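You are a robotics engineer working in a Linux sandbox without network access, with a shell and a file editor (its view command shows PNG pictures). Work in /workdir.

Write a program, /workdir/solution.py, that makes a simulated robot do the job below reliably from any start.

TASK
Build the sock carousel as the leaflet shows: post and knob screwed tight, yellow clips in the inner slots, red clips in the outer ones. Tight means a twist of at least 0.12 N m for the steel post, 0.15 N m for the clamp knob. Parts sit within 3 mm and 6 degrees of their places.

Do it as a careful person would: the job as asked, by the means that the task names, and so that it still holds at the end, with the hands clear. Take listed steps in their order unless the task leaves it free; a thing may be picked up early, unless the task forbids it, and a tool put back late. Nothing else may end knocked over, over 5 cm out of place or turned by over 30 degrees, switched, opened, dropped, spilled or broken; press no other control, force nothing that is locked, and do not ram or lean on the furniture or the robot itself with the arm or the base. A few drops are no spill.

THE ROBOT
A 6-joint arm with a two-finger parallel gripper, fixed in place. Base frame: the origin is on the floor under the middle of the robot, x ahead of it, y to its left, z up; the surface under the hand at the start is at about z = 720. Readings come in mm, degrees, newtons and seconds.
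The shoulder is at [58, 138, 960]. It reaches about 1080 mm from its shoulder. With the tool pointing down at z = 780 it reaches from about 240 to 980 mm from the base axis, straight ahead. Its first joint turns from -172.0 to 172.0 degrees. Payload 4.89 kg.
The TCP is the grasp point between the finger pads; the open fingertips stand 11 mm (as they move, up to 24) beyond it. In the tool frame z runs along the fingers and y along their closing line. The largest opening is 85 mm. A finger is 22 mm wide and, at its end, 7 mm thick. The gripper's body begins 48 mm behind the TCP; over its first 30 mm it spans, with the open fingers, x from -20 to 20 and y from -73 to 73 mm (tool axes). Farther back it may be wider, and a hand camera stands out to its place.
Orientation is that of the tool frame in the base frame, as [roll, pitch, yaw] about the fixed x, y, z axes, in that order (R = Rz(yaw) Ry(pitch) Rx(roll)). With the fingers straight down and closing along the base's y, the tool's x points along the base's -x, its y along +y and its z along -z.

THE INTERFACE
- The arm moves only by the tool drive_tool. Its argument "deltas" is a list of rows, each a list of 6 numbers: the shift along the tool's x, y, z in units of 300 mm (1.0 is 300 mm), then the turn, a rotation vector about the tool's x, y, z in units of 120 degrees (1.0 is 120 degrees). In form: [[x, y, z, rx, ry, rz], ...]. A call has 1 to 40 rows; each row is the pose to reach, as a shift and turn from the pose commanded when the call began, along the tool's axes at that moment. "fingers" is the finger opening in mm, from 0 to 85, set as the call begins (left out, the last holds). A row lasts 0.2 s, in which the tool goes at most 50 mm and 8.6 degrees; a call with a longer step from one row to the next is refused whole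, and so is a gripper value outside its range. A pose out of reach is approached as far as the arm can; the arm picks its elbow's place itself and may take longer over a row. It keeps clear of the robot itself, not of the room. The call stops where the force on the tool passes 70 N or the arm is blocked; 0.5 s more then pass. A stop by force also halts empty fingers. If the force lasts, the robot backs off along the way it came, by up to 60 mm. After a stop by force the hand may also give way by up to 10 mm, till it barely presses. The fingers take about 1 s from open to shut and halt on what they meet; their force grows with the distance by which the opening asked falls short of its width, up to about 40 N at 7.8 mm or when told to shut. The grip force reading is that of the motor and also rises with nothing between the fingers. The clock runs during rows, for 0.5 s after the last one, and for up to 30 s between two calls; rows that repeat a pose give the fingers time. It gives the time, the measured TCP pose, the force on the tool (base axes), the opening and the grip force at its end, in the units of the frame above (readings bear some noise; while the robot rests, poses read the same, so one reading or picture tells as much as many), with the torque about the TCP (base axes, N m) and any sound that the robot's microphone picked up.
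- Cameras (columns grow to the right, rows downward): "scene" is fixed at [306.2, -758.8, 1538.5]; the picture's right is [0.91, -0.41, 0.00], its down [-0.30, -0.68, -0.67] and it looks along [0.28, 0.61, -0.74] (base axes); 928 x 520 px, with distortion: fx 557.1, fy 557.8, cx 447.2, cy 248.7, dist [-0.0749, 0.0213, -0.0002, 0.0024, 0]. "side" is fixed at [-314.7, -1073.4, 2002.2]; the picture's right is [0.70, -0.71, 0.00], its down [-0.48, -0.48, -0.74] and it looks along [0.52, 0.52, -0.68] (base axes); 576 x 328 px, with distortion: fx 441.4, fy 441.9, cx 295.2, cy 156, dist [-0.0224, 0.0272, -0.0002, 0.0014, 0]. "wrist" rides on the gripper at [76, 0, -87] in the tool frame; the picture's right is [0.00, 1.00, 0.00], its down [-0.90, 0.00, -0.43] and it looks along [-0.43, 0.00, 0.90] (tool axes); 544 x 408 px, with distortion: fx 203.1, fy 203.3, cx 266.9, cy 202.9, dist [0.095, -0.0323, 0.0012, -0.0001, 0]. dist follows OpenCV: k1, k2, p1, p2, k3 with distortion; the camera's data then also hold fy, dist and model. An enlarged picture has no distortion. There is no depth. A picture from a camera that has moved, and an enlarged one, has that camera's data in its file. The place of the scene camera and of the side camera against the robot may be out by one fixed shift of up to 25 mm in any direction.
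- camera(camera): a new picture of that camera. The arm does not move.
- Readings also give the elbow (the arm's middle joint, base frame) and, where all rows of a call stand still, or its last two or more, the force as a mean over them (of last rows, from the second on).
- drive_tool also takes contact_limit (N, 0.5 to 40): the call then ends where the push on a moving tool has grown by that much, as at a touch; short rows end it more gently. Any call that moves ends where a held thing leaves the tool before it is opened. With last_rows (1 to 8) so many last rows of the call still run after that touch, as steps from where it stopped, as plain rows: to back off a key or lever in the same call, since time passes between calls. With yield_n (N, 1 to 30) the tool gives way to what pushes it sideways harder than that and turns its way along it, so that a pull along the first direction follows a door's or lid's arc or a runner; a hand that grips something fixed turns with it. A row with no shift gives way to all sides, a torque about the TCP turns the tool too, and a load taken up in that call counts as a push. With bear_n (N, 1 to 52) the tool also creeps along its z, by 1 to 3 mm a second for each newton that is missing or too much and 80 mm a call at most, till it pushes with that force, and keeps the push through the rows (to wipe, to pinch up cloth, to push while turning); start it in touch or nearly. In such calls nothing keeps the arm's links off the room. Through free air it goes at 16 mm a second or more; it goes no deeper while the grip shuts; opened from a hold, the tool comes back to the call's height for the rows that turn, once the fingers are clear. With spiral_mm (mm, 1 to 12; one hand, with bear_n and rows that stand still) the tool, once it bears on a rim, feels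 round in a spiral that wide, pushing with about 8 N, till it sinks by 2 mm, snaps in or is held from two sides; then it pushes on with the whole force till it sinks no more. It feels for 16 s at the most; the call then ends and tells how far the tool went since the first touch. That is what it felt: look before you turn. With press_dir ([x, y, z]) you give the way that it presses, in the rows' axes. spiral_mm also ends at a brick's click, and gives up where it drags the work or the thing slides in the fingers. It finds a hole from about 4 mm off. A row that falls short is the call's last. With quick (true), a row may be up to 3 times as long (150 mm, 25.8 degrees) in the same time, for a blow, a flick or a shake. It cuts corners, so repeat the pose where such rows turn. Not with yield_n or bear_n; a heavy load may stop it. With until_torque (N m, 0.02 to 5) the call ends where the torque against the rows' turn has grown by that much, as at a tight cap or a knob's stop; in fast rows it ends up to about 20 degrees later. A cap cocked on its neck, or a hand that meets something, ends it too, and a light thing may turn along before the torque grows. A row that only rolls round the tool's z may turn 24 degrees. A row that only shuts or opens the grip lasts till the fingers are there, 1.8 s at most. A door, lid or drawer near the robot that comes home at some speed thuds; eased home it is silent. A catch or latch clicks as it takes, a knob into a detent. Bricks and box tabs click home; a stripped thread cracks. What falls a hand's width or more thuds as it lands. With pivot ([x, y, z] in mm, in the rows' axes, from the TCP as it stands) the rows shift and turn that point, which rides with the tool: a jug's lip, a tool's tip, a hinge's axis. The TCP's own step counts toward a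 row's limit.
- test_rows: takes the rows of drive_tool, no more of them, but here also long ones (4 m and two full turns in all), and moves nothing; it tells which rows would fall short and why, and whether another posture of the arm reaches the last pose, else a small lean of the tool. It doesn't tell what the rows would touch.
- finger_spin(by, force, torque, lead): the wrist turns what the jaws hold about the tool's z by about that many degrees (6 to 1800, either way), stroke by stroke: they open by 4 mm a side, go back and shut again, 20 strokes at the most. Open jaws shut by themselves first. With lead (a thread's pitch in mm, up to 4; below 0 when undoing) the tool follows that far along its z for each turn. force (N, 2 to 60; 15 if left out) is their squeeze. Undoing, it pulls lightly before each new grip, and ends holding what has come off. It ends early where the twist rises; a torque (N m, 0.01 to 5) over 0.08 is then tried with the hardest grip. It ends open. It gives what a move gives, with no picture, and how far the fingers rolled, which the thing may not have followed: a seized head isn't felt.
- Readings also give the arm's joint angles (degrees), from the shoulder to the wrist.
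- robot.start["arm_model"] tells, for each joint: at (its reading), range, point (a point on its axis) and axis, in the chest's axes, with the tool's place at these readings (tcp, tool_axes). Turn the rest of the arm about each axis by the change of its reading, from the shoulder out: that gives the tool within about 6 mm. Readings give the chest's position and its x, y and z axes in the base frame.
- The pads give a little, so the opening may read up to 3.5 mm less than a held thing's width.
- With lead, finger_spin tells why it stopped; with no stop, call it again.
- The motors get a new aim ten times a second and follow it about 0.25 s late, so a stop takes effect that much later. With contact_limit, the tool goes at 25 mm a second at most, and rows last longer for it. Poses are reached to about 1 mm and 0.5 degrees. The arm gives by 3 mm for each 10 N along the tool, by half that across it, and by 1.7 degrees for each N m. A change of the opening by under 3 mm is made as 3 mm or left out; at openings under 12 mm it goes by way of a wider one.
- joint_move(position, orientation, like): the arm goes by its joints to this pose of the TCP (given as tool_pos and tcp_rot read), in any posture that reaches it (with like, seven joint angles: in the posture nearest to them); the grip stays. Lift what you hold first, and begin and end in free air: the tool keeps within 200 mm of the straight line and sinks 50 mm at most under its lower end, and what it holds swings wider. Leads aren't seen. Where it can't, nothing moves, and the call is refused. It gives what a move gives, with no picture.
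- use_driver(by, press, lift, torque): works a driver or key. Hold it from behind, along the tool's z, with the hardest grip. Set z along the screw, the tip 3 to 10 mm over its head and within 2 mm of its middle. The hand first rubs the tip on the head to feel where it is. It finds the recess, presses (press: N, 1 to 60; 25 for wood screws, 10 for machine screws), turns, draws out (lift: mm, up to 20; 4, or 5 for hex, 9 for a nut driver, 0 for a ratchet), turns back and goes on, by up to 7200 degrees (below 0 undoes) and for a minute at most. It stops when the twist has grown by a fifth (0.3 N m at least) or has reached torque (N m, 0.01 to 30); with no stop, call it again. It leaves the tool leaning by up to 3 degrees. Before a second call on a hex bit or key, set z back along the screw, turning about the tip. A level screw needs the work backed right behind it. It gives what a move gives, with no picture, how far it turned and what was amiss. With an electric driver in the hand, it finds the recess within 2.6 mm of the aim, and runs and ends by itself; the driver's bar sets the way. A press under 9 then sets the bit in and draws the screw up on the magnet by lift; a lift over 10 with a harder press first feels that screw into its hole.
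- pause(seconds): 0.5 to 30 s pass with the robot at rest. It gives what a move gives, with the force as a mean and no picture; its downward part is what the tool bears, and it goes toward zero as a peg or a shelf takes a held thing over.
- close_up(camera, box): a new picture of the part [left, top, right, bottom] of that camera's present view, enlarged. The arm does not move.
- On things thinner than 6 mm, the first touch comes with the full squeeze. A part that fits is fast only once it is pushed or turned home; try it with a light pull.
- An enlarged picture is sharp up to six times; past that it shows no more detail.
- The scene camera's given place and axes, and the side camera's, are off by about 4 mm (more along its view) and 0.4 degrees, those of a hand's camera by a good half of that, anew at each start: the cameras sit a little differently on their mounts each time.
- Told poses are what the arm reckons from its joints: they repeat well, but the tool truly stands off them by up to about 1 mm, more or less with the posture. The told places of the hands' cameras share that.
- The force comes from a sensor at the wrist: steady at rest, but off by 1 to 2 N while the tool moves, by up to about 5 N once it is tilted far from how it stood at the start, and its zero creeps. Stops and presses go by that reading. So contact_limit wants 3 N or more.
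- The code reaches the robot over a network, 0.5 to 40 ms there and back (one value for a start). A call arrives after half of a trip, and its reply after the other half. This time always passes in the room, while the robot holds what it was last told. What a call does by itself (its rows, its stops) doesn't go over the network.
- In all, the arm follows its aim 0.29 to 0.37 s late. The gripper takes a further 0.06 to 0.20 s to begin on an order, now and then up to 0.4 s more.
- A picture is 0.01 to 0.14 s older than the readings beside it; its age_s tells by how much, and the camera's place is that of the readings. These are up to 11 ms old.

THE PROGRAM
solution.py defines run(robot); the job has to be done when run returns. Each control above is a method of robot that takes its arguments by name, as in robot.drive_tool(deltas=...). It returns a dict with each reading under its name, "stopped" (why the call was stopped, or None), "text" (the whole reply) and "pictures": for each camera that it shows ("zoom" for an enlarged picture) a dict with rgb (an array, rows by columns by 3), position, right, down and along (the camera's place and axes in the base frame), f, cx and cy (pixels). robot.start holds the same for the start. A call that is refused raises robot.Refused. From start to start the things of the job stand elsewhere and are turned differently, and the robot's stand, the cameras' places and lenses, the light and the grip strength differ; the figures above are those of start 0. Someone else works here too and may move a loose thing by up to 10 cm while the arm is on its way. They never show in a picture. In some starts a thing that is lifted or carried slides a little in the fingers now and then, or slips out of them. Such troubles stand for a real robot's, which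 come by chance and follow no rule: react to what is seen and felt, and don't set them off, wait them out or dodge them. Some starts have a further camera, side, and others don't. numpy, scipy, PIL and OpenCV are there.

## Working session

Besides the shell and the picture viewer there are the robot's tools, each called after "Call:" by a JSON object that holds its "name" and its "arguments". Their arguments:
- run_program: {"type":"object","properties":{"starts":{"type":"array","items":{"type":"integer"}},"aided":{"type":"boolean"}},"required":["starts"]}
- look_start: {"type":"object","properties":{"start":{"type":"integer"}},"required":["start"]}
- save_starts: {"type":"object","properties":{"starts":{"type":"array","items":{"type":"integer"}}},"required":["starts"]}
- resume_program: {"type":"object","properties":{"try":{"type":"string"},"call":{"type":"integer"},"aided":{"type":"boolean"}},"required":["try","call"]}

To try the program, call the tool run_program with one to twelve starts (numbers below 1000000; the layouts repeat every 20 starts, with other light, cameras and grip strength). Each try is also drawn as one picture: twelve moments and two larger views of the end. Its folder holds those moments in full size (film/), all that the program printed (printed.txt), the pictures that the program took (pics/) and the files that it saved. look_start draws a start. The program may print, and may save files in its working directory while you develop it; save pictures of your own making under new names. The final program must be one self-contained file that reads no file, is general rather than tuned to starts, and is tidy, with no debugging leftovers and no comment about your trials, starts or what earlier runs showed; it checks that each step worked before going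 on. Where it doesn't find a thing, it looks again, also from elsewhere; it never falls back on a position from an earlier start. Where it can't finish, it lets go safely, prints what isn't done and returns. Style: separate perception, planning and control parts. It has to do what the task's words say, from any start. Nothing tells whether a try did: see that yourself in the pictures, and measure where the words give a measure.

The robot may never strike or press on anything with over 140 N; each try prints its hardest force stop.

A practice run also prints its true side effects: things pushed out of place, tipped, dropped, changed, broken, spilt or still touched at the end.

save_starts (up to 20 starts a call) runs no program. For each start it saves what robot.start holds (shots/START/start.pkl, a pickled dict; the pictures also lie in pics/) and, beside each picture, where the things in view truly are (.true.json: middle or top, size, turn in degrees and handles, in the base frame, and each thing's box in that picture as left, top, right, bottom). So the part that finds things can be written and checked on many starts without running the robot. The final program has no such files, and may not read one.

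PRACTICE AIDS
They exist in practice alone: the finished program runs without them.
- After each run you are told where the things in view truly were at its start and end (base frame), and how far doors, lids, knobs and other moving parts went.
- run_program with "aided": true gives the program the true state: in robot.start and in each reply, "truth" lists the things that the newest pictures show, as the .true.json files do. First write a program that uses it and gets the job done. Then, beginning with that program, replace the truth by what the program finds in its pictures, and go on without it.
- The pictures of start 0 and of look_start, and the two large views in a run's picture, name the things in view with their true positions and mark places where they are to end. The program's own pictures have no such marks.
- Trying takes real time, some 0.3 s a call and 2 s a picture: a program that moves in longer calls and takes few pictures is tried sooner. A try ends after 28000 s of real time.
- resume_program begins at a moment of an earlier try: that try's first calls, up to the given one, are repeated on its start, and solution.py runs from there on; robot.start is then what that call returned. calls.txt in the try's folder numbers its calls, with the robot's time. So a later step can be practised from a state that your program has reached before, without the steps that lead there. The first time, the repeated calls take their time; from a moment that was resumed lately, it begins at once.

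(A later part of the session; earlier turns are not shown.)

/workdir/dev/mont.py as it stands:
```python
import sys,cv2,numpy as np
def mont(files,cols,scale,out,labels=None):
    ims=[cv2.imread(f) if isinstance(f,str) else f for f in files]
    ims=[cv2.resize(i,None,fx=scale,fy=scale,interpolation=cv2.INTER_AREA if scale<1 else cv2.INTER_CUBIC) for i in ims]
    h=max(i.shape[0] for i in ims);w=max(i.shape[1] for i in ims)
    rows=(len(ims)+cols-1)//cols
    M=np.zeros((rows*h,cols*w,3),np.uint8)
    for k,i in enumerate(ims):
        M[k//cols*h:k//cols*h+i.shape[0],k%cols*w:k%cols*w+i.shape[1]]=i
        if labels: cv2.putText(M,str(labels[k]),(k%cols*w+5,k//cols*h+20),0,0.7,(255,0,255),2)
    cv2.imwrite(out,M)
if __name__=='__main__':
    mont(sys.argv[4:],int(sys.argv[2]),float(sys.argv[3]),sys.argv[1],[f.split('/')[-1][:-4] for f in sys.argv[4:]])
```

View /workdir/dev/m1.png

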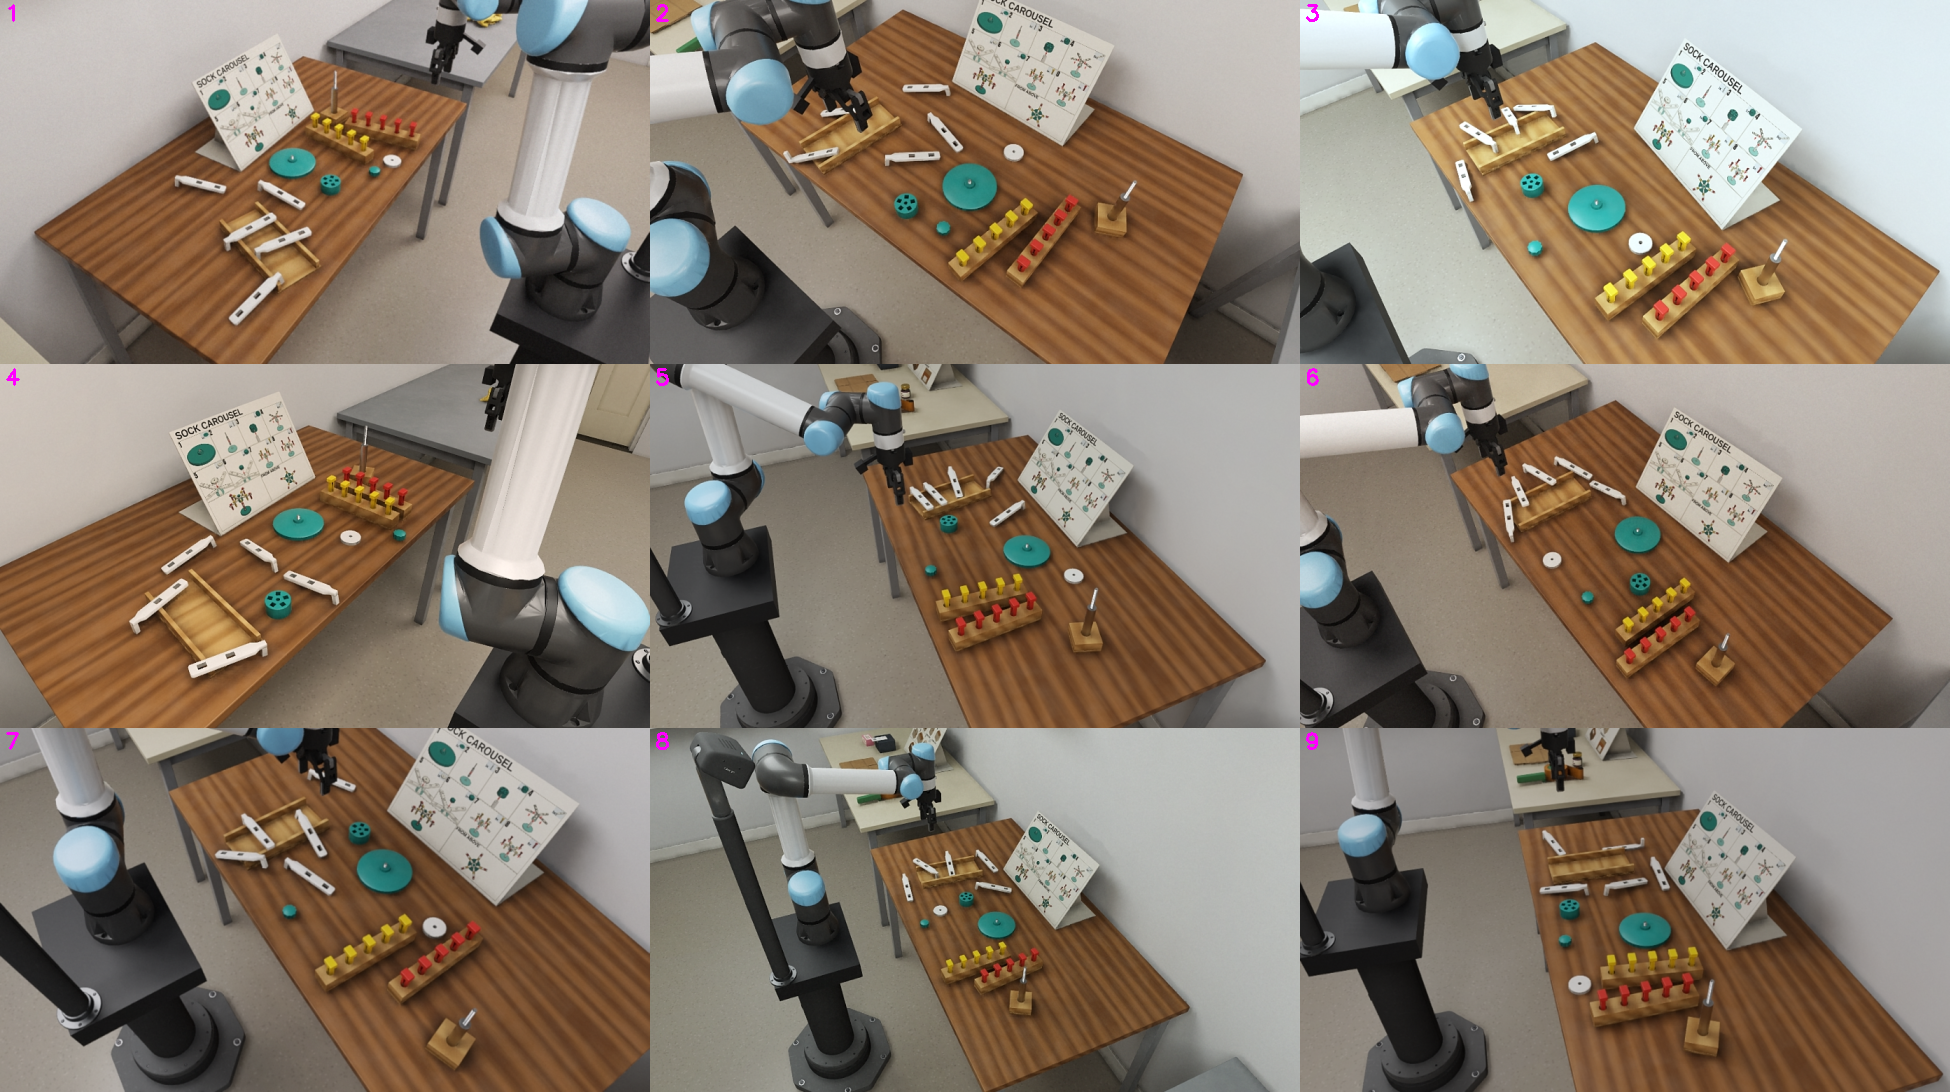

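View /workdir/dev/m2.png

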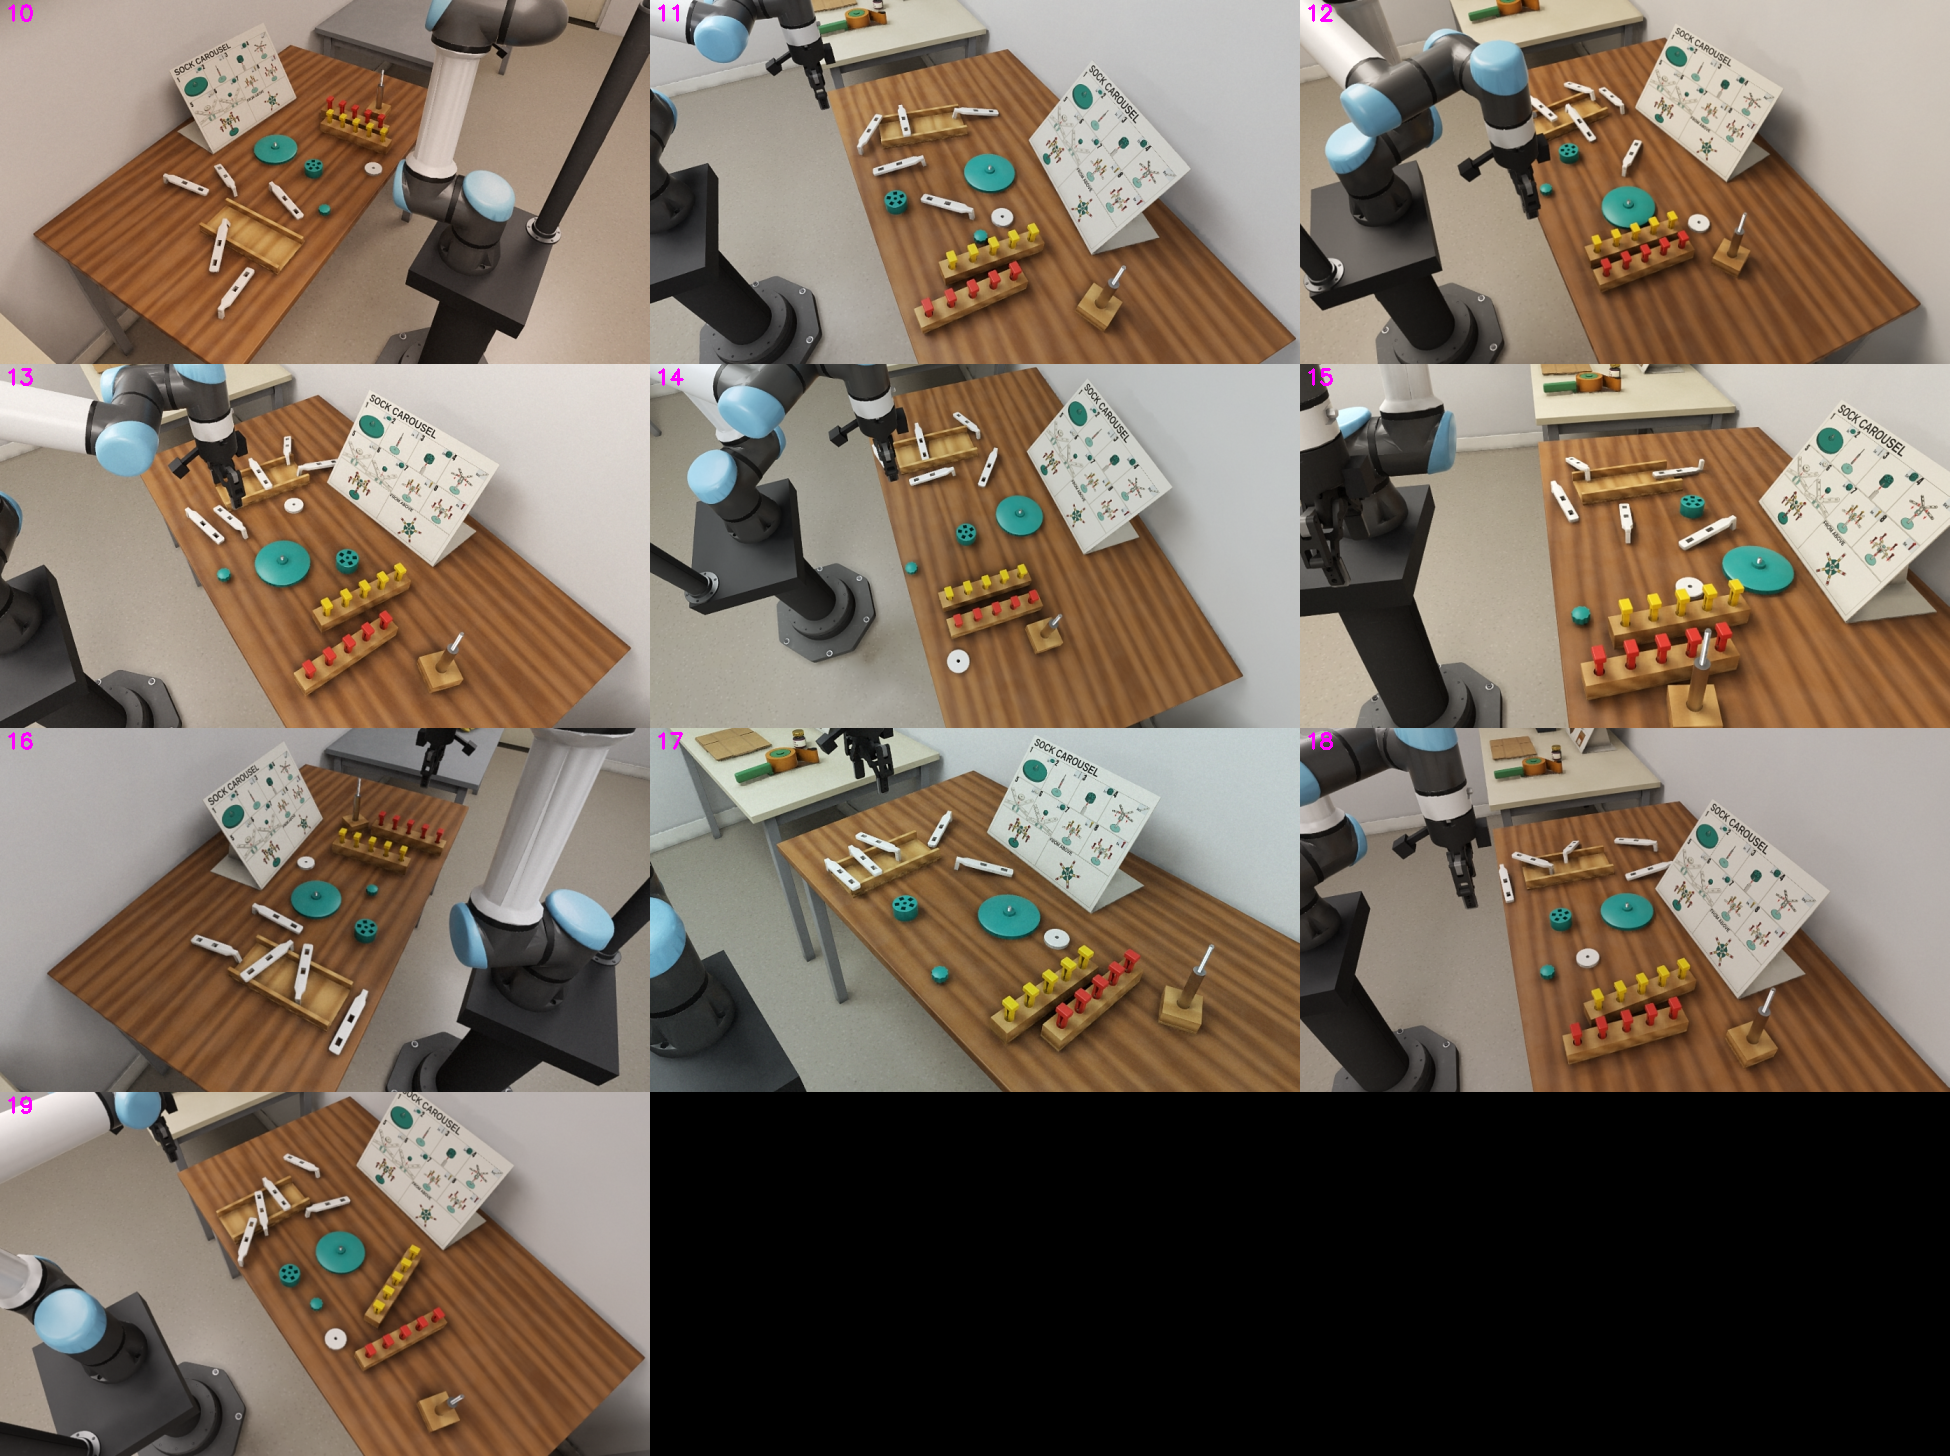

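```bash
cd /workdir; cat > solution.py <<'E'
import numpy as np, cv2, pickle
def run(robot):
    print([m for m in dir(robot) if not m.startswith('_')])
    boxes=[[550,0,680,110],[620,20,750,130],[680,60,810,170],[470,80,600,190],[540,90,670,200],[610,110,740,220],[520,150,650,260],[480,0,790,260]]
    for b in boxes:
        r=robot.close_up(camera='scene',box=b)
        p=r['pictures']['zoom']
        print(r['text'],{k:(v.shape if k=='rgb' else v) for k,v in p.items()})
E
python3 -c "
import cv2
i=cv2.imread('shots/17/pics/000_scene.png'); cv2.imwrite('dev/t.png',cv2.resize(i[0:280,460:800],None,fx=3,fy=3,interpolation=cv2.INTER_CUBIC))"
for i in 0 1 17 19; do python3 -c "
import json
for c in ['scene','wrist']:
  for t in json.load(open('shots/$i/pics/000_%s.true.json'%c))['things']:
    if 'clip' not in t['name']: print($i,c,t)
"; done | cut -c1-220
```

```text
0 scene {'name': 'carousel foot', 'centre': [673.0, -218.0, 738.0], 'size': [144.0, 144.0, 36.0], 'yaw': -30.0, 'tilt': 0, 'foot_top_z': [720.0, 756.0], 'box': [464, 248, 542, 311]}
0 scene {'name': 'pocketed hub', 'centre': [440.0, -103.0, 736.0], 'size': [58.0, 58.0, 32.0], 'yaw': -111.0, 'tilt': 0, 'foot_top_z': [720.0, 752.0], 'box': [347, 254, 379, 288]}
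0 scene {'name': 'white carousel arm', 'centre': [385.0, 173.0, 726.0], 'size': [151.0, 24.0, 36.0], 'yaw': 72.0, 'tilt': 10, 'foot_top_z': [694.0, 757.0], 'box': [289, 168, 307, 218]}
0 scene {'name': 'white carousel arm', 'centre': [481.0, 233.0, 739.0], 'size': [151.0, 24.0, 36.0], 'yaw': -69.0, 'tilt': 16, 'foot_top_z': [701.0, 778.0], 'box': [310, 132, 358, 180]}
0 scene {'name': 'white carousel arm', 'centre': [740.0, 27.0, 726.0], 'size': [151.0, 24.0, 36.0], 'yaw': 95.0, 'tilt': 10, 'foot_top_z': [694.0, 757.0], 'box': [454, 166, 498, 212]}
0 scene {'name': 'white carousel arm', 'centre': [615.0, 39.0, 726.0], 'size': [151.0, 24.0, 36.0], 'yaw': 17.0, 'tilt': 10, 'foot_top_z': [694.0, 757.0], 'box': [391, 182, 452, 220]}
0 scene {'name': 'white carousel arm', 'centre': [586.0, 303.0, 730.0], 'size': [151.0, 24.0, 36.0], 'yaw': 108.0, 'tilt': 14, 'foot_top_z': [695.0, 766.0], 'box': [347, 120, 389, 150]}
0 scene {'name': 'round hub cover', 'centre': [421.0, 17.0, 725.0], 'size': [56.0, 56.0, 10.0], 'yaw': 33.0, 'tilt': 0, 'foot_top_z': [720.0, 730.0], 'box': [321, 224, 350, 247]}
0 wrist {'name': 'carousel foot', 'centre': [673.0, -218.0, 738.0], 'size': [144.0, 144.0, 36.0], 'yaw': -30.0, 'tilt': 0, 'foot_top_z': [720.0, 756.0], 'box': [65, 176, 142, 237]}
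0 wrist {'name': 'pocketed hub', 'centre': [440.0, -103.0, 736.0], 'size': [58.0, 58.0, 32.0], 'yaw': -111.0, 'tilt': 0, 'foot_top_z': [720.0, 752.0], 'box': [96, 65, 146, 108]}
0 wrist {'name': 'white carousel arm', 'centre': [385.0, 173.0, 726.0], 'size': [151.0, 24.0, 36.0], 'yaw': 72.0, 'tilt': 10, 'foot_top_z': [694.0, 757.0], 'box': [239, 21, 332, 75]}
0 wrist {'name': 'white carousel arm', 'centre': [481.0, 233.0, 739.0], 'size': [151.0, 24.0, 36.0], 'yaw': -69.0, 'tilt': 16, 'foot_top_z': [701.0, 778.0], 'box': [275, 93, 366, 137]}
0 wrist {'name': 'white carousel arm', 'centre': [740.0, 27.0, 726.0], 'size': [151.0, 24.0, 36.0], 'yaw': 95.0, 'tilt': 10, 'foot_top_z': [694.0, 757.0], 'box': [188, 224, 253, 244]}
0 wrist {'name': 'white carousel arm', 'centre': [615.0, 39.0, 726.0], 'size': [151.0, 24.0, 36.0], 'yaw': 17.0, 'tilt': 10, 'foot_top_z': [694.0, 757.0], 'box': [199, 148, 237, 215]}
0 wrist {'name': 'white carousel arm', 'centre': [586.0, 303.0, 730.0], 'size': [151.0, 24.0, 36.0], 'yaw': 108.0, 'tilt': 14, 'foot_top_z': [695.0, 766.0], 'box': [308, 153, 384, 189]}
0 wrist {'name': 'round hub cover', 'centre': [421.0, 17.0, 725.0], 'size': [56.0, 56.0, 10.0], 'yaw': 33.0, 'tilt': 0, 'foot_top_z': [720.0, 730.0], 'box': [176, 55, 212, 96]}
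1 scene {'name': 'carousel foot', 'centre': [861.0, -129.0, 738.0], 'size': [144.0, 144.0, 36.0], 'yaw': -79.0, 'tilt': 0, 'foot_top_z': [720.0, 756.0], 'box': [384, 212, 451, 256]}
1 scene {'name': 'pocketed hub', 'centre': [701.0, -94.0, 736.0], 'size': [58.0, 58.0, 32.0], 'yaw': 54.0, 'tilt': 0, 'foot_top_z': [720.0, 752.0], 'box': [458, 250, 487, 279]}
1 scene {'name': 'white carousel arm', 'centre': [628.0, 335.0, 730.0], 'size': [151.0, 24.0, 36.0], 'yaw': 80.0, 'tilt': 13, 'foot_top_z': [695.0, 765.0], 'box': [326, 388, 407, 465]}
1 scene {'name': 'white carousel arm', 'centre': [674.0, 175.0, 743.0], 'size': [151.0, 24.0, 36.0], 'yaw': -118.0, 'tilt': 1, 'foot_top_z': [723.0, 762.0], 'box': [363, 324, 445, 371]}
1 scene {'name': 'white carousel arm', 'centre': [797.0, 21.0, 726.0], 'size': [151.0, 24.0, 36.0], 'yaw': -177.0, 'tilt': 10, 'foot_top_z': [694.0, 757.0], 'box': [368, 257, 436, 300]}
1 scene {'name': 'white carousel arm', 'centre': [770.0, 186.0, 742.0], 'size': [151.0, 24.0, 36.0], 'yaw': -108.0, 'tilt': 0, 'foot_top_z': [724.0, 760.0], 'box': [319, 304, 395, 359]}
1 scene {'name': 'white carousel arm', 'centre': [1021.0, 114.0, 726.0], 'size': [151.0, 24.0, 36.0], 'yaw': -156.0, 'tilt': 10, 'foot_top_z': [694.0, 757.0], 'box': [250, 250, 323, 277]}
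1 scene {'name': 'round hub cover', 'centre': [607.0, -309.0, 725.0], 'size': [56.0, 56.0, 10.0], 'yaw': 54.0, 'tilt': 0, 'foot_top_z': [720.0, 730.0], 'box': [547, 222, 573, 240]}
1 wrist {'name': 'carousel foot', 'centre': [861.0, -129.0, 738.0], 'size': [144.0, 144.0, 36.0], 'yaw': -79.0, 'tilt': 0, 'foot_top_z': [720.0, 756.0], 'box': [323, 266, 358, 308]}
1 wrist {'name': 'pocketed hub', 'centre': [701.0, -94.0, 736.0], 'size': [58.0, 58.0, 32.0], 'yaw': 54.0, 'tilt': 0, 'foot_top_z': [720.0, 752.0], 'box': [365, 221, 401, 252]}
1 wrist {'name': 'white carousel arm', 'centre': [628.0, 335.0, 730.0], 'size': [151.0, 24.0, 36.0], 'yaw': 80.0, 'tilt': 13, 'foot_top_z': [695.0, 765.0]}
1 wrist {'name': 'white carousel arm', 'centre': [674.0, 175.0, 743.0], 'size': [151.0, 24.0, 36.0], 'yaw': -118.0, 'tilt': 1, 'foot_top_z': [723.0, 762.0], 'box': [497, 210, 560, 250]}
1 wrist {'name': 'white carousel arm', 'centre': [797.0, 21.0, 726.0], 'size': [151.0, 24.0, 36.0], 'yaw': -177.0, 'tilt': 10, 'foot_top_z': [694.0, 757.0], 'box': [409, 240, 438, 298]}
1 wrist {'name': 'white carousel arm', 'centre': [770.0, 186.0, 742.0], 'size': [151.0, 24.0, 36.0], 'yaw': -108.0, 'tilt': 0, 'foot_top_z': [724.0, 760.0], 'box': [479, 255, 545, 281]}
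1 wrist {'name': 'white carousel arm', 'centre': [1021.0, 114.0, 726.0], 'size': [151.0, 24.0, 36.0], 'yaw': -156.0, 'tilt': 10, 'foot_top_z': [694.0, 757.0]}
1 wrist {'name': 'round hub cover', 'centre': [607.0, -309.0, 725.0], 'size': [56.0, 56.0, 10.0], 'yaw': 54.0, 'tilt': 0, 'foot_top_z': [720.0, 730.0], 'box': [272, 181, 298, 207]}
17 scene {'name': 'carousel foot', 'centre': [726.0, -104.0, 738.0], 'size': [144.0, 144.0, 36.0], 'yaw': -177.0, 'tilt': 0, 'foot_top_z': [720.0, 756.0], 'box': [468, 238, 558, 302]}
17 scene {'name': 'pocketed hub', 'centre': [550.0, 63.0, 736.0], 'size': [58.0, 58.0, 32.0], 'yaw': 63.0, 'tilt': 0, 'foot_top_z': [720.0, 752.0], 'box': [347, 239, 383, 276]}
17 scene {'name': 'white carousel arm', 'centre': [799.0, 68.0, 726.0], 'size': [151.0, 24.0, 36.0], 'yaw': -49.0, 'tilt': 10, 'foot_top_z': [694.0, 757.0], 'box': [434, 184, 519, 213]}
17 scene {'name': 'white carousel arm', 'centre': [564.0, 271.0, 742.0], 'size': [151.0, 24.0, 36.0], 'yaw': -92.0, 'tilt': 0, 'foot_top_z': [724.0, 760.0], 'box': [283, 167, 332, 213]}
17 scene {'name': 'white carousel arm', 'centre': [489.0, 257.0, 742.0], 'size': [151.0, 24.0, 36.0], 'yaw': -88.0, 'tilt': 0, 'foot_top_z': [724.0, 760.0], 'box': [249, 185, 301, 233]}
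17 scene {'name': 'white carousel arm', 'centre': [634.0, 314.0, 742.0], 'size': [151.0, 24.0, 36.0], 'yaw': 106.0, 'tilt': 2, 'foot_top_z': [722.0, 762.0], 'box': [293, 149, 359, 191]}
17 scene {'name': 'white carousel arm', 'centre': [829.0, 286.0, 726.0], 'size': [151.0, 24.0, 36.0], 'yaw': -149.0, 'tilt': 10, 'foot_top_z': [694.0, 757.0], 'box': [397, 118, 432, 171]}
17 scene {'name': 'round hub cover', 'centre': [757.0, -224.0, 725.0], 'size': [56.0, 56.0, 10.0], 'yaw': 176.0, 'tilt': 0, 'foot_top_z': [720.0, 730.0], 'box': [562, 287, 599, 317]}
17 wrist {'name': 'carousel foot', 'centre': [726.0, -104.0, 738.0], 'size': [144.0, 144.0, 36.0], 'yaw': -177.0, 'tilt': 0, 'foot_top_z': [720.0, 756.0], 'box': [125, 202, 195, 258]}
17 wrist {'name': 'pocketed hub', 'centre': [550.0, 63.0, 736.0], 'size': [58.0, 58.0, 32.0], 'yaw': 63.0, 'tilt': 0, 'foot_top_z': [720.0, 752.0], 'box': [211, 138, 245, 173]}
17 wrist {'name': 'white carousel arm', 'centre': [799.0, 68.0, 726.0], 'size': [151.0, 24.0, 36.0], 'yaw': -49.0, 'tilt': 10, 'foot_top_z': [694.0, 757.0], 'box': [215, 237, 264, 276]}
17 wrist {'name': 'white carousel arm', 'centre': [564.0, 271.0, 742.0], 'size': [151.0, 24.0, 36.0], 'yaw': -92.0, 'tilt': 0, 'foot_top_z': [724.0, 760.0], 'box': [298, 156, 385, 173]}
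17 wrist {'name': 'white carousel arm', 'centre': [489.0, 257.0, 742.0], 'size': [151.0, 24.0, 36.0], 'yaw': -88.0, 'tilt': 0, 'foot_top_z': [724.0, 760.0], 'box': [294, 110, 390, 130]}
17 wrist {'name': 'white carousel arm', 'centre': [634.0, 314.0, 742.0], 'size': [151.0, 24.0, 36.0], 'yaw': 106.0, 'tilt': 2, 'foot_top_z': [722.0, 762.0], 'box': [315, 183, 401, 213]}
17 wrist {'name': 'white carousel arm', 'centre': [829.0, 286.0, 726.0], 'size': [151.0, 24.0, 36.0], 'yaw': -149.0, 'tilt': 10, 'foot_top_z': [694.0, 757.0], 'box': [309, 241, 345, 296]}
17 wrist {'name': 'round hub cover', 'centre': [757.0, -224.0, 725.0], 'size': [56.0, 56.0, 10.0], 'yaw': 176.0, 'tilt': 0, 'foot_top_z': [720.0, 730.0], 'box': [95, 231, 126, 254]}
19 scene {'name': 'carousel foot', 'centre': [703.0, -36.0, 738.0], 'size': [144.0, 144.0, 36.0], 'yaw': -8.0, 'tilt': 0, 'foot_top_z': [720.0, 756.0], 'box': [451, 199, 521, 260]}
19 scene {'name': 'pocketed hub', 'centre': [535.0, -24.0, 736.0], 'size': [58.0, 58.0, 32.0], 'yaw': -113.0, 'tilt': 0, 'foot_top_z': [720.0, 752.0], 'box': [399, 246, 429, 279]}
19 scene {'name': 'white carousel arm', 'centre': [492.0, 142.0, 741.0], 'size': [151.0, 24.0, 36.0], 'yaw': 45.0, 'tilt': 3, 'foot_top_z': [720.0, 762.0], 'box': [340, 179, 367, 250]}
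19 scene {'name': 'white carousel arm', 'centre': [769.0, 123.0, 726.0], 'size': [151.0, 24.0, 36.0], 'yaw': -8.0, 'tilt': 10, 'foot_top_z': [694.0, 757.0], 'box': [436, 149, 500, 180]}
19 scene {'name': 'white carousel arm', 'centre': [582.0, 210.0, 742.0], 'size': [151.0, 24.0, 36.0], 'yaw': 69.0, 'tilt': 0, 'foot_top_z': [724.0, 760.0], 'box': [363, 141, 383, 206]}
19 scene {'name': 'white carousel arm', 'centre': [652.0, 244.0, 742.0], 'size': [151.0, 24.0, 36.0], 'yaw': -91.0, 'tilt': 0, 'foot_top_z': [724.0, 760.0], 'box': [374, 121, 415, 170]}
19 scene {'name': 'white carousel arm', 'centre': [801.0, 322.0, 726.0], 'size': [151.0, 24.0, 36.0], 'yaw': 106.0, 'tilt': 10, 'foot_top_z': [694.0, 757.0], 'box': [405, 89, 457, 123]}
19 scene {'name': 'round hub cover', 'centre': [536.0, -244.0, 725.0], 'size': [56.0, 56.0, 10.0], 'yaw': 96.0, 'tilt': 0, 'foot_top_z': [720.0, 730.0], 'box': [464, 338, 495, 369]}
19 wrist {'name': 'carousel foot', 'centre': [703.0, -36.0, 738.0], 'size': [144.0, 144.0, 36.0], 'yaw': -8.0, 'tilt': 0, 'foot_top_z': [720.0, 756.0], 'box': [119, 243, 166, 284]}
19 wrist {'name': 'pocketed hub', 'centre': [535.0, -24.0, 736.0], 'size': [58.0, 58.0, 32.0], 'yaw': -113.0, 'tilt': 0, 'foot_top_z': [720.0, 752.0], 'box': [117, 197, 154, 226]}
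19 wrist {'name': 'white carousel arm', 'centre': [492.0, 142.0, 741.0], 'size': [151.0, 24.0, 36.0], 'yaw': 45.0, 'tilt': 3, 'foot_top_z': [720.0, 762.0], 'box': [174, 166, 238, 222]}
19 wrist {'name': 'white carousel arm', 'centre': [769.0, 123.0, 726.0], 'size': [151.0, 24.0, 36.0], 'yaw': -8.0, 'tilt': 10, 'foot_top_z': [694.0, 757.0], 'box': [209, 262, 220, 306]}
19 wrist {'name': 'white carousel arm', 'centre': [582.0, 210.0, 742.0], 'size': [151.0, 24.0, 36.0], 'yaw': 69.0, 'tilt': 0, 'foot_top_z': [724.0, 760.0], 'box': [209, 214, 274, 247]}
19 wrist {'name': 'white carousel arm', 'centre': [652.0, 244.0, 742.0], 'size': [151.0, 24.0, 36.0], 'yaw': -91.0, 'tilt': 0, 'foot_top_z': [724.0, 760.0], 'box': [226, 248, 289, 262]}
19 wrist {'name': 'white carousel arm', 'centre': [801.0, 322.0, 726.0], 'size': [151.0, 24.0, 36.0], 'yaw': 106.0, 'tilt': 10, 'foot_top_z': [694.0, 757.0], 'box': [260, 283, 314, 308]}
19 wrist {'name': 'round hub cover', 'centre': [536.0, -244.0, 725.0], 'size': [56.0, 56.0, 10.0], 'yaw': 96.0, 'tilt': 0, 'foot_top_z': [720.0, 730.0], 'box': [18, 197, 51, 222]}
```

View /workdir/dev/t.png

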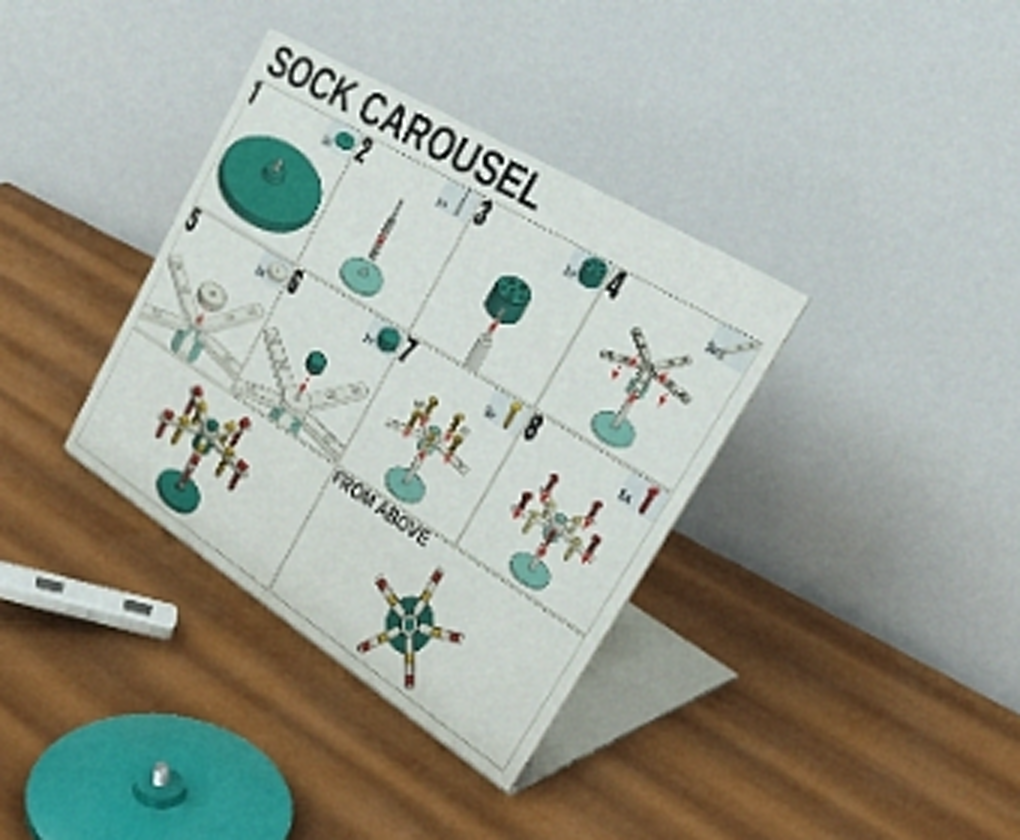

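```bash
cd /workdir; cat > solution.py <<'E'
import numpy as np, cv2, pickle
def run(robot):
    print([m for m in dir(robot) if not m.startswith('_')])
    boxes=[[515,10,670,110],[600,50,755,150],[480,70,635,170],[560,120,715,240],[435,210,590,310],[300,215,455,302],[700,290,855,440],[240,130,395,240],[480,300,720,470]]
    for b in boxes:
        r=robot.close_up(camera='scene',box=b)
        p=r['pictures']['zoom']
        print(r['text'],{k:(v.shape if k=='rgb' else v) for k,v in p.items()})
E
```

```text
(no output)
```

Call:
{"name": "run_program", "arguments": {"starts": [17], "aided": true}}

```text
start 17: the program ran to its end; ended at 0 s after 9 calls; force stops 0; side effects: none; picture: runs/002_start17/film.png
truly, at the start (base frame, mm): carousel foot middle [726.0, -104.0, 738.0], turned -177.0 degrees; pocketed hub middle [550.0, 63.0, 736.0], turned 63.0 degrees; white carousel arm middle [799.0, 68.0, 726.0], turned -49.0 degrees; white carousel arm middle [564.0, 271.0, 742.0], turned -92.0 degrees; white carousel arm middle [489.0, 257.0, 742.0], turned -88.0 degrees; white carousel arm middle [634.0, 314.0, 742.0], turned 106.0 degrees; white carousel arm middle [829.0, 286.0, 726.0], turned -149.0 degrees; round hub cover middle [757.0, -224.0, 725.0], turned 176.0 degrees; yellow sock clip middle [512.0, -323.0, 764.0], turned -91.0 degrees; yellow sock clip middle [562.0, -324.0, 764.0], turned -91.0 degrees; yellow sock clip middle [612.0, -325.0, 764.0], turned -91.0 degrees; yellow sock clip middle [662.0, -326.0, 764.0], turned -91.0 degrees; yellow sock clip middle [712.0, -328.0, 764.0], turned -91.0 degrees; red sock clip middle [573.0, -394.0, 764.0], turned -90.0 degrees; red sock clip middle [623.0, -393.0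, 764.0], turned -90.0 degrees; red sock clip middle [673.0, -393.0, 764.0], turned -90.0 degrees
truly, at the end (base frame, mm): carousel foot middle [726.0, -104.0, 738.0], turned -177.0 degrees; pocketed hub middle [550.0, 63.0, 736.0], turned 63.0 degrees; white carousel arm middle [799.0, 68.0, 726.0], turned -49.0 degrees; white carousel arm middle [564.0, 271.0, 742.0], turned -92.0 degrees; white carousel arm middle [489.0, 257.0, 742.0], turned -88.0 degrees; white carousel arm middle [634.0, 314.0, 742.0], turned 106.0 degrees; white carousel arm middle [829.0, 286.0, 726.0], turned -149.0 degrees; round hub cover middle [757.0, -224.0, 725.0], turned 176.0 degrees; yellow sock clip middle [512.0, -323.0, 764.0], turned -91.0 degrees; yellow sock clip middle [562.0, -324.0, 764.0], turned -91.0 degrees; yellow sock clip middle [612.0, -325.0, 764.0], turned -91.0 degrees; yellow sock clip middle [662.0, -326.0, 764.0], turned -91.0 degrees; yellow sock clip middle [712.0, -328.0, 764.0], turned -91.0 degrees; red sock clip middle [573.0, -394.0, 764.0], turned -90.0 degrees; red sock clip middle [623.0, -393.0, 764.0], turned -90.0 degrees; red sock clip middle [673.0, -393.0, 764.0], turned -90.0 degrees
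3408.2, 'cx': -275.1, 'cy': 1217.5, 'age_s': 0.106, 'rgb': (518, 928, 3)}
5.03 times; it has an f, cx and cy of its own {'position': array([ 114.2, -662.7, 1493.2]), 'right': array([ 0.7692, -0.639 ,  0.    ]), 'down': array([-0.4183, -0.5036, -0.7559]), 'along': array([ 0.483 ,  0.5815, -0.6547]), 'f': 3405.2, 'cx': -708.4, 'cy': 1015.8, 'age_s': 0.126, 'rgb': (518, 928, 3)}
5.11 times; it has an f, cx and cy of its own {'position': array([ 114.2, -662.7, 1493.2]), 'right': array([ 0.7692, -0.639 ,  0.    ]), 'down': array([-0.4183, -0.5036, -0.7559]), 'along': array([ 0.483 ,  0.5815, -0.6547]), 'f': 3461.7, 'cx': -103.8, 'cy': 920.5, 'age_s': 0.07, 'rgb': (518, 928, 3)}
4.27 times; it has an f, cx and cy of its own {'position': array([ 114.2, -662.7, 1493.2]), 'right': array([ 0.7692, -0.639 ,  0.    ]), 'down': array([-0.4183, -0.5036, -0.7559]), 'along': array([ 0.483 ,  0.5815, -0.6547]), 'f': 2893.5, 'cx': -355.7, 'cy': 555.3, 'age_s': 0.09, 'rgb': (518, 928, 3)}
5.17 times; it has an f, cx and cy of its own {'position': array([ 114.2, -662.7, 1493.2]), 'right': array([ 0.7692, -0.639 ,  0.    ]), 'down': array([-0.4183, -0.5036, -0.7559]), 'along': array([ 0.483 ,  0.5815, -0.6547]), 'f': 3504.5, 'cx': 125.3, 'cy': 200.5, 'age_s': 0.11, 'rgb': (518, 928, 3)}
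5.93 times; it has an f, cx and cy of its own {'position': array([ 114.2, -662.7, 1493.2]), 'right': array([ 0.7692, -0.639 ,  0.    ]), 'down': array([-0.4183, -0.5036, -0.7559]), 'along': array([ 0.483 ,  0.5815, -0.6547]), 'f': 4019.3, 'cx': 880.1, 'cy': 200.5, 'age_s': 0.12, 'rgb': (518, 928, 3)}
3.35 times; it has an f, cx and cy of its own {'position': array([ 114.2, -662.7, 1493.2]), 'right': array([ 0.7692, -0.639 ,  0.    ]), 'down': array([-0.4183, -0.5036, -0.7559]), 'along': array([ 0.483 ,  0.5815, -0.6547]), 'f': 2266.9, 'cx': -663.0, 'cy': -139.3, 'age_s': 0.073, 'rgb': (518, 928, 3)}
4.67 times; it has an f, cx and cy of its own {'position': array([ 114.2, -662.7, 1493.2]), 'right': array([ 0.7692, -0.639 ,  0.    ]), 'down': array([-0.4183, -0.5036, -0.7559]), 'along': array([ 0.483 ,  0.5815, -0.6547]), 'f': 3161.0, 'cx': 1075.0, 'cy': 558.8, 'age_s': 0.103, 'rgb': (518, 928, 3)}
2.99 times; it has an f, cx and cy of its own {'position': array([ 114.2, -662.7, 1493.2]), 'right': array([ 0.7692, -0.639 ,  0.    ]), 'down': array([-0.4183, -0.5036, -0.7559]), 'along': array([ 0.483 ,  0.5815, -0.6547]), 'f': 2021.9, 'cx': 1.1, 'cy': -153.1, 'age_s': 0.123, 'rgb': (518, 928, 3)}
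```

```bash
cd /workdir; ls -R runs | head -50; cat runs/002_start17/calls.txt; head -3 runs/002_start17/printed.txt | cut -c1-400; python3 dev/mont.py dev/m1.png 2 1 runs/002_start17/pics/00[1-4]_zoom.png; python3 dev/mont.py dev/m2.png 2 1 runs/002_start17/pics/00[5-9]_zoom.png
```

```text
runs:
002_start17

runs/002_start17:
calls.txt
film
film.png
pics
printed.txt
solution.py

runs/002_start17/film:
00_0s.png
01_0s.png
02_0s.png
03_0s.png
04_0s.png
05_0s.png
06_0s.png
07_0s.png
08_0s.png
09_0s.png
10_0s.png
11_0s.png

runs/002_start17/pics:
000_scene.json
000_scene.png
000_side.json
000_side.png
000_wrist.json
000_wrist.png
001_zoom.json
001_zoom.png
002_zoom.json
002_zoom.png
003_zoom.json
003_zoom.png
004_zoom.json
004_zoom.png
005_zoom.json
005_zoom.png
006_zoom.json
006_zoom.png
007_zoom.json
007_zoom.png
008_zoom.json
008_zoom.png
009_zoom.json
009_zoom.png
1 0.1 s close_up
2 0.1 s close_up
3 0.1 s close_up
4 0.1 s close_up
5 0.1 s close_up
6 0.1 s close_up
7 0.1 s close_up
8 0.2 s close_up
9 0.2 s close_up
['Refused', 'start']
5.03 times; it has an f, cx and cy of its own {'position': array([ 114.2, -662.7, 1493.2]), 'right': array([ 0.7692, -0.639 ,  0.    ]), 'down': array([-0.4183, -0.5036, -0.7559]), 'along': array([ 0.483 ,  0.5815, -0.6547]), 'f': 3408.2, 'cx': -275.1, 'cy': 1217.5, 'age_s': 0.106, 'rgb': (518, 928, 3)}
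5.03 times; it has an f, cx and cy of its own {'position': array([ 114.2, -662.7, 1493.2]), 'right': array([ 0.7692, -0.639 ,  0.    ]), 'down': array([-0.4183, -0.5036, -0.7559]), 'along': array([ 0.483 ,  0.5815, -0.6547]), 'f': 3405.2, 'cx': -708.4, 'cy': 1015.8, 'age_s': 0.126, 'rgb': (518, 928, 3)}
```

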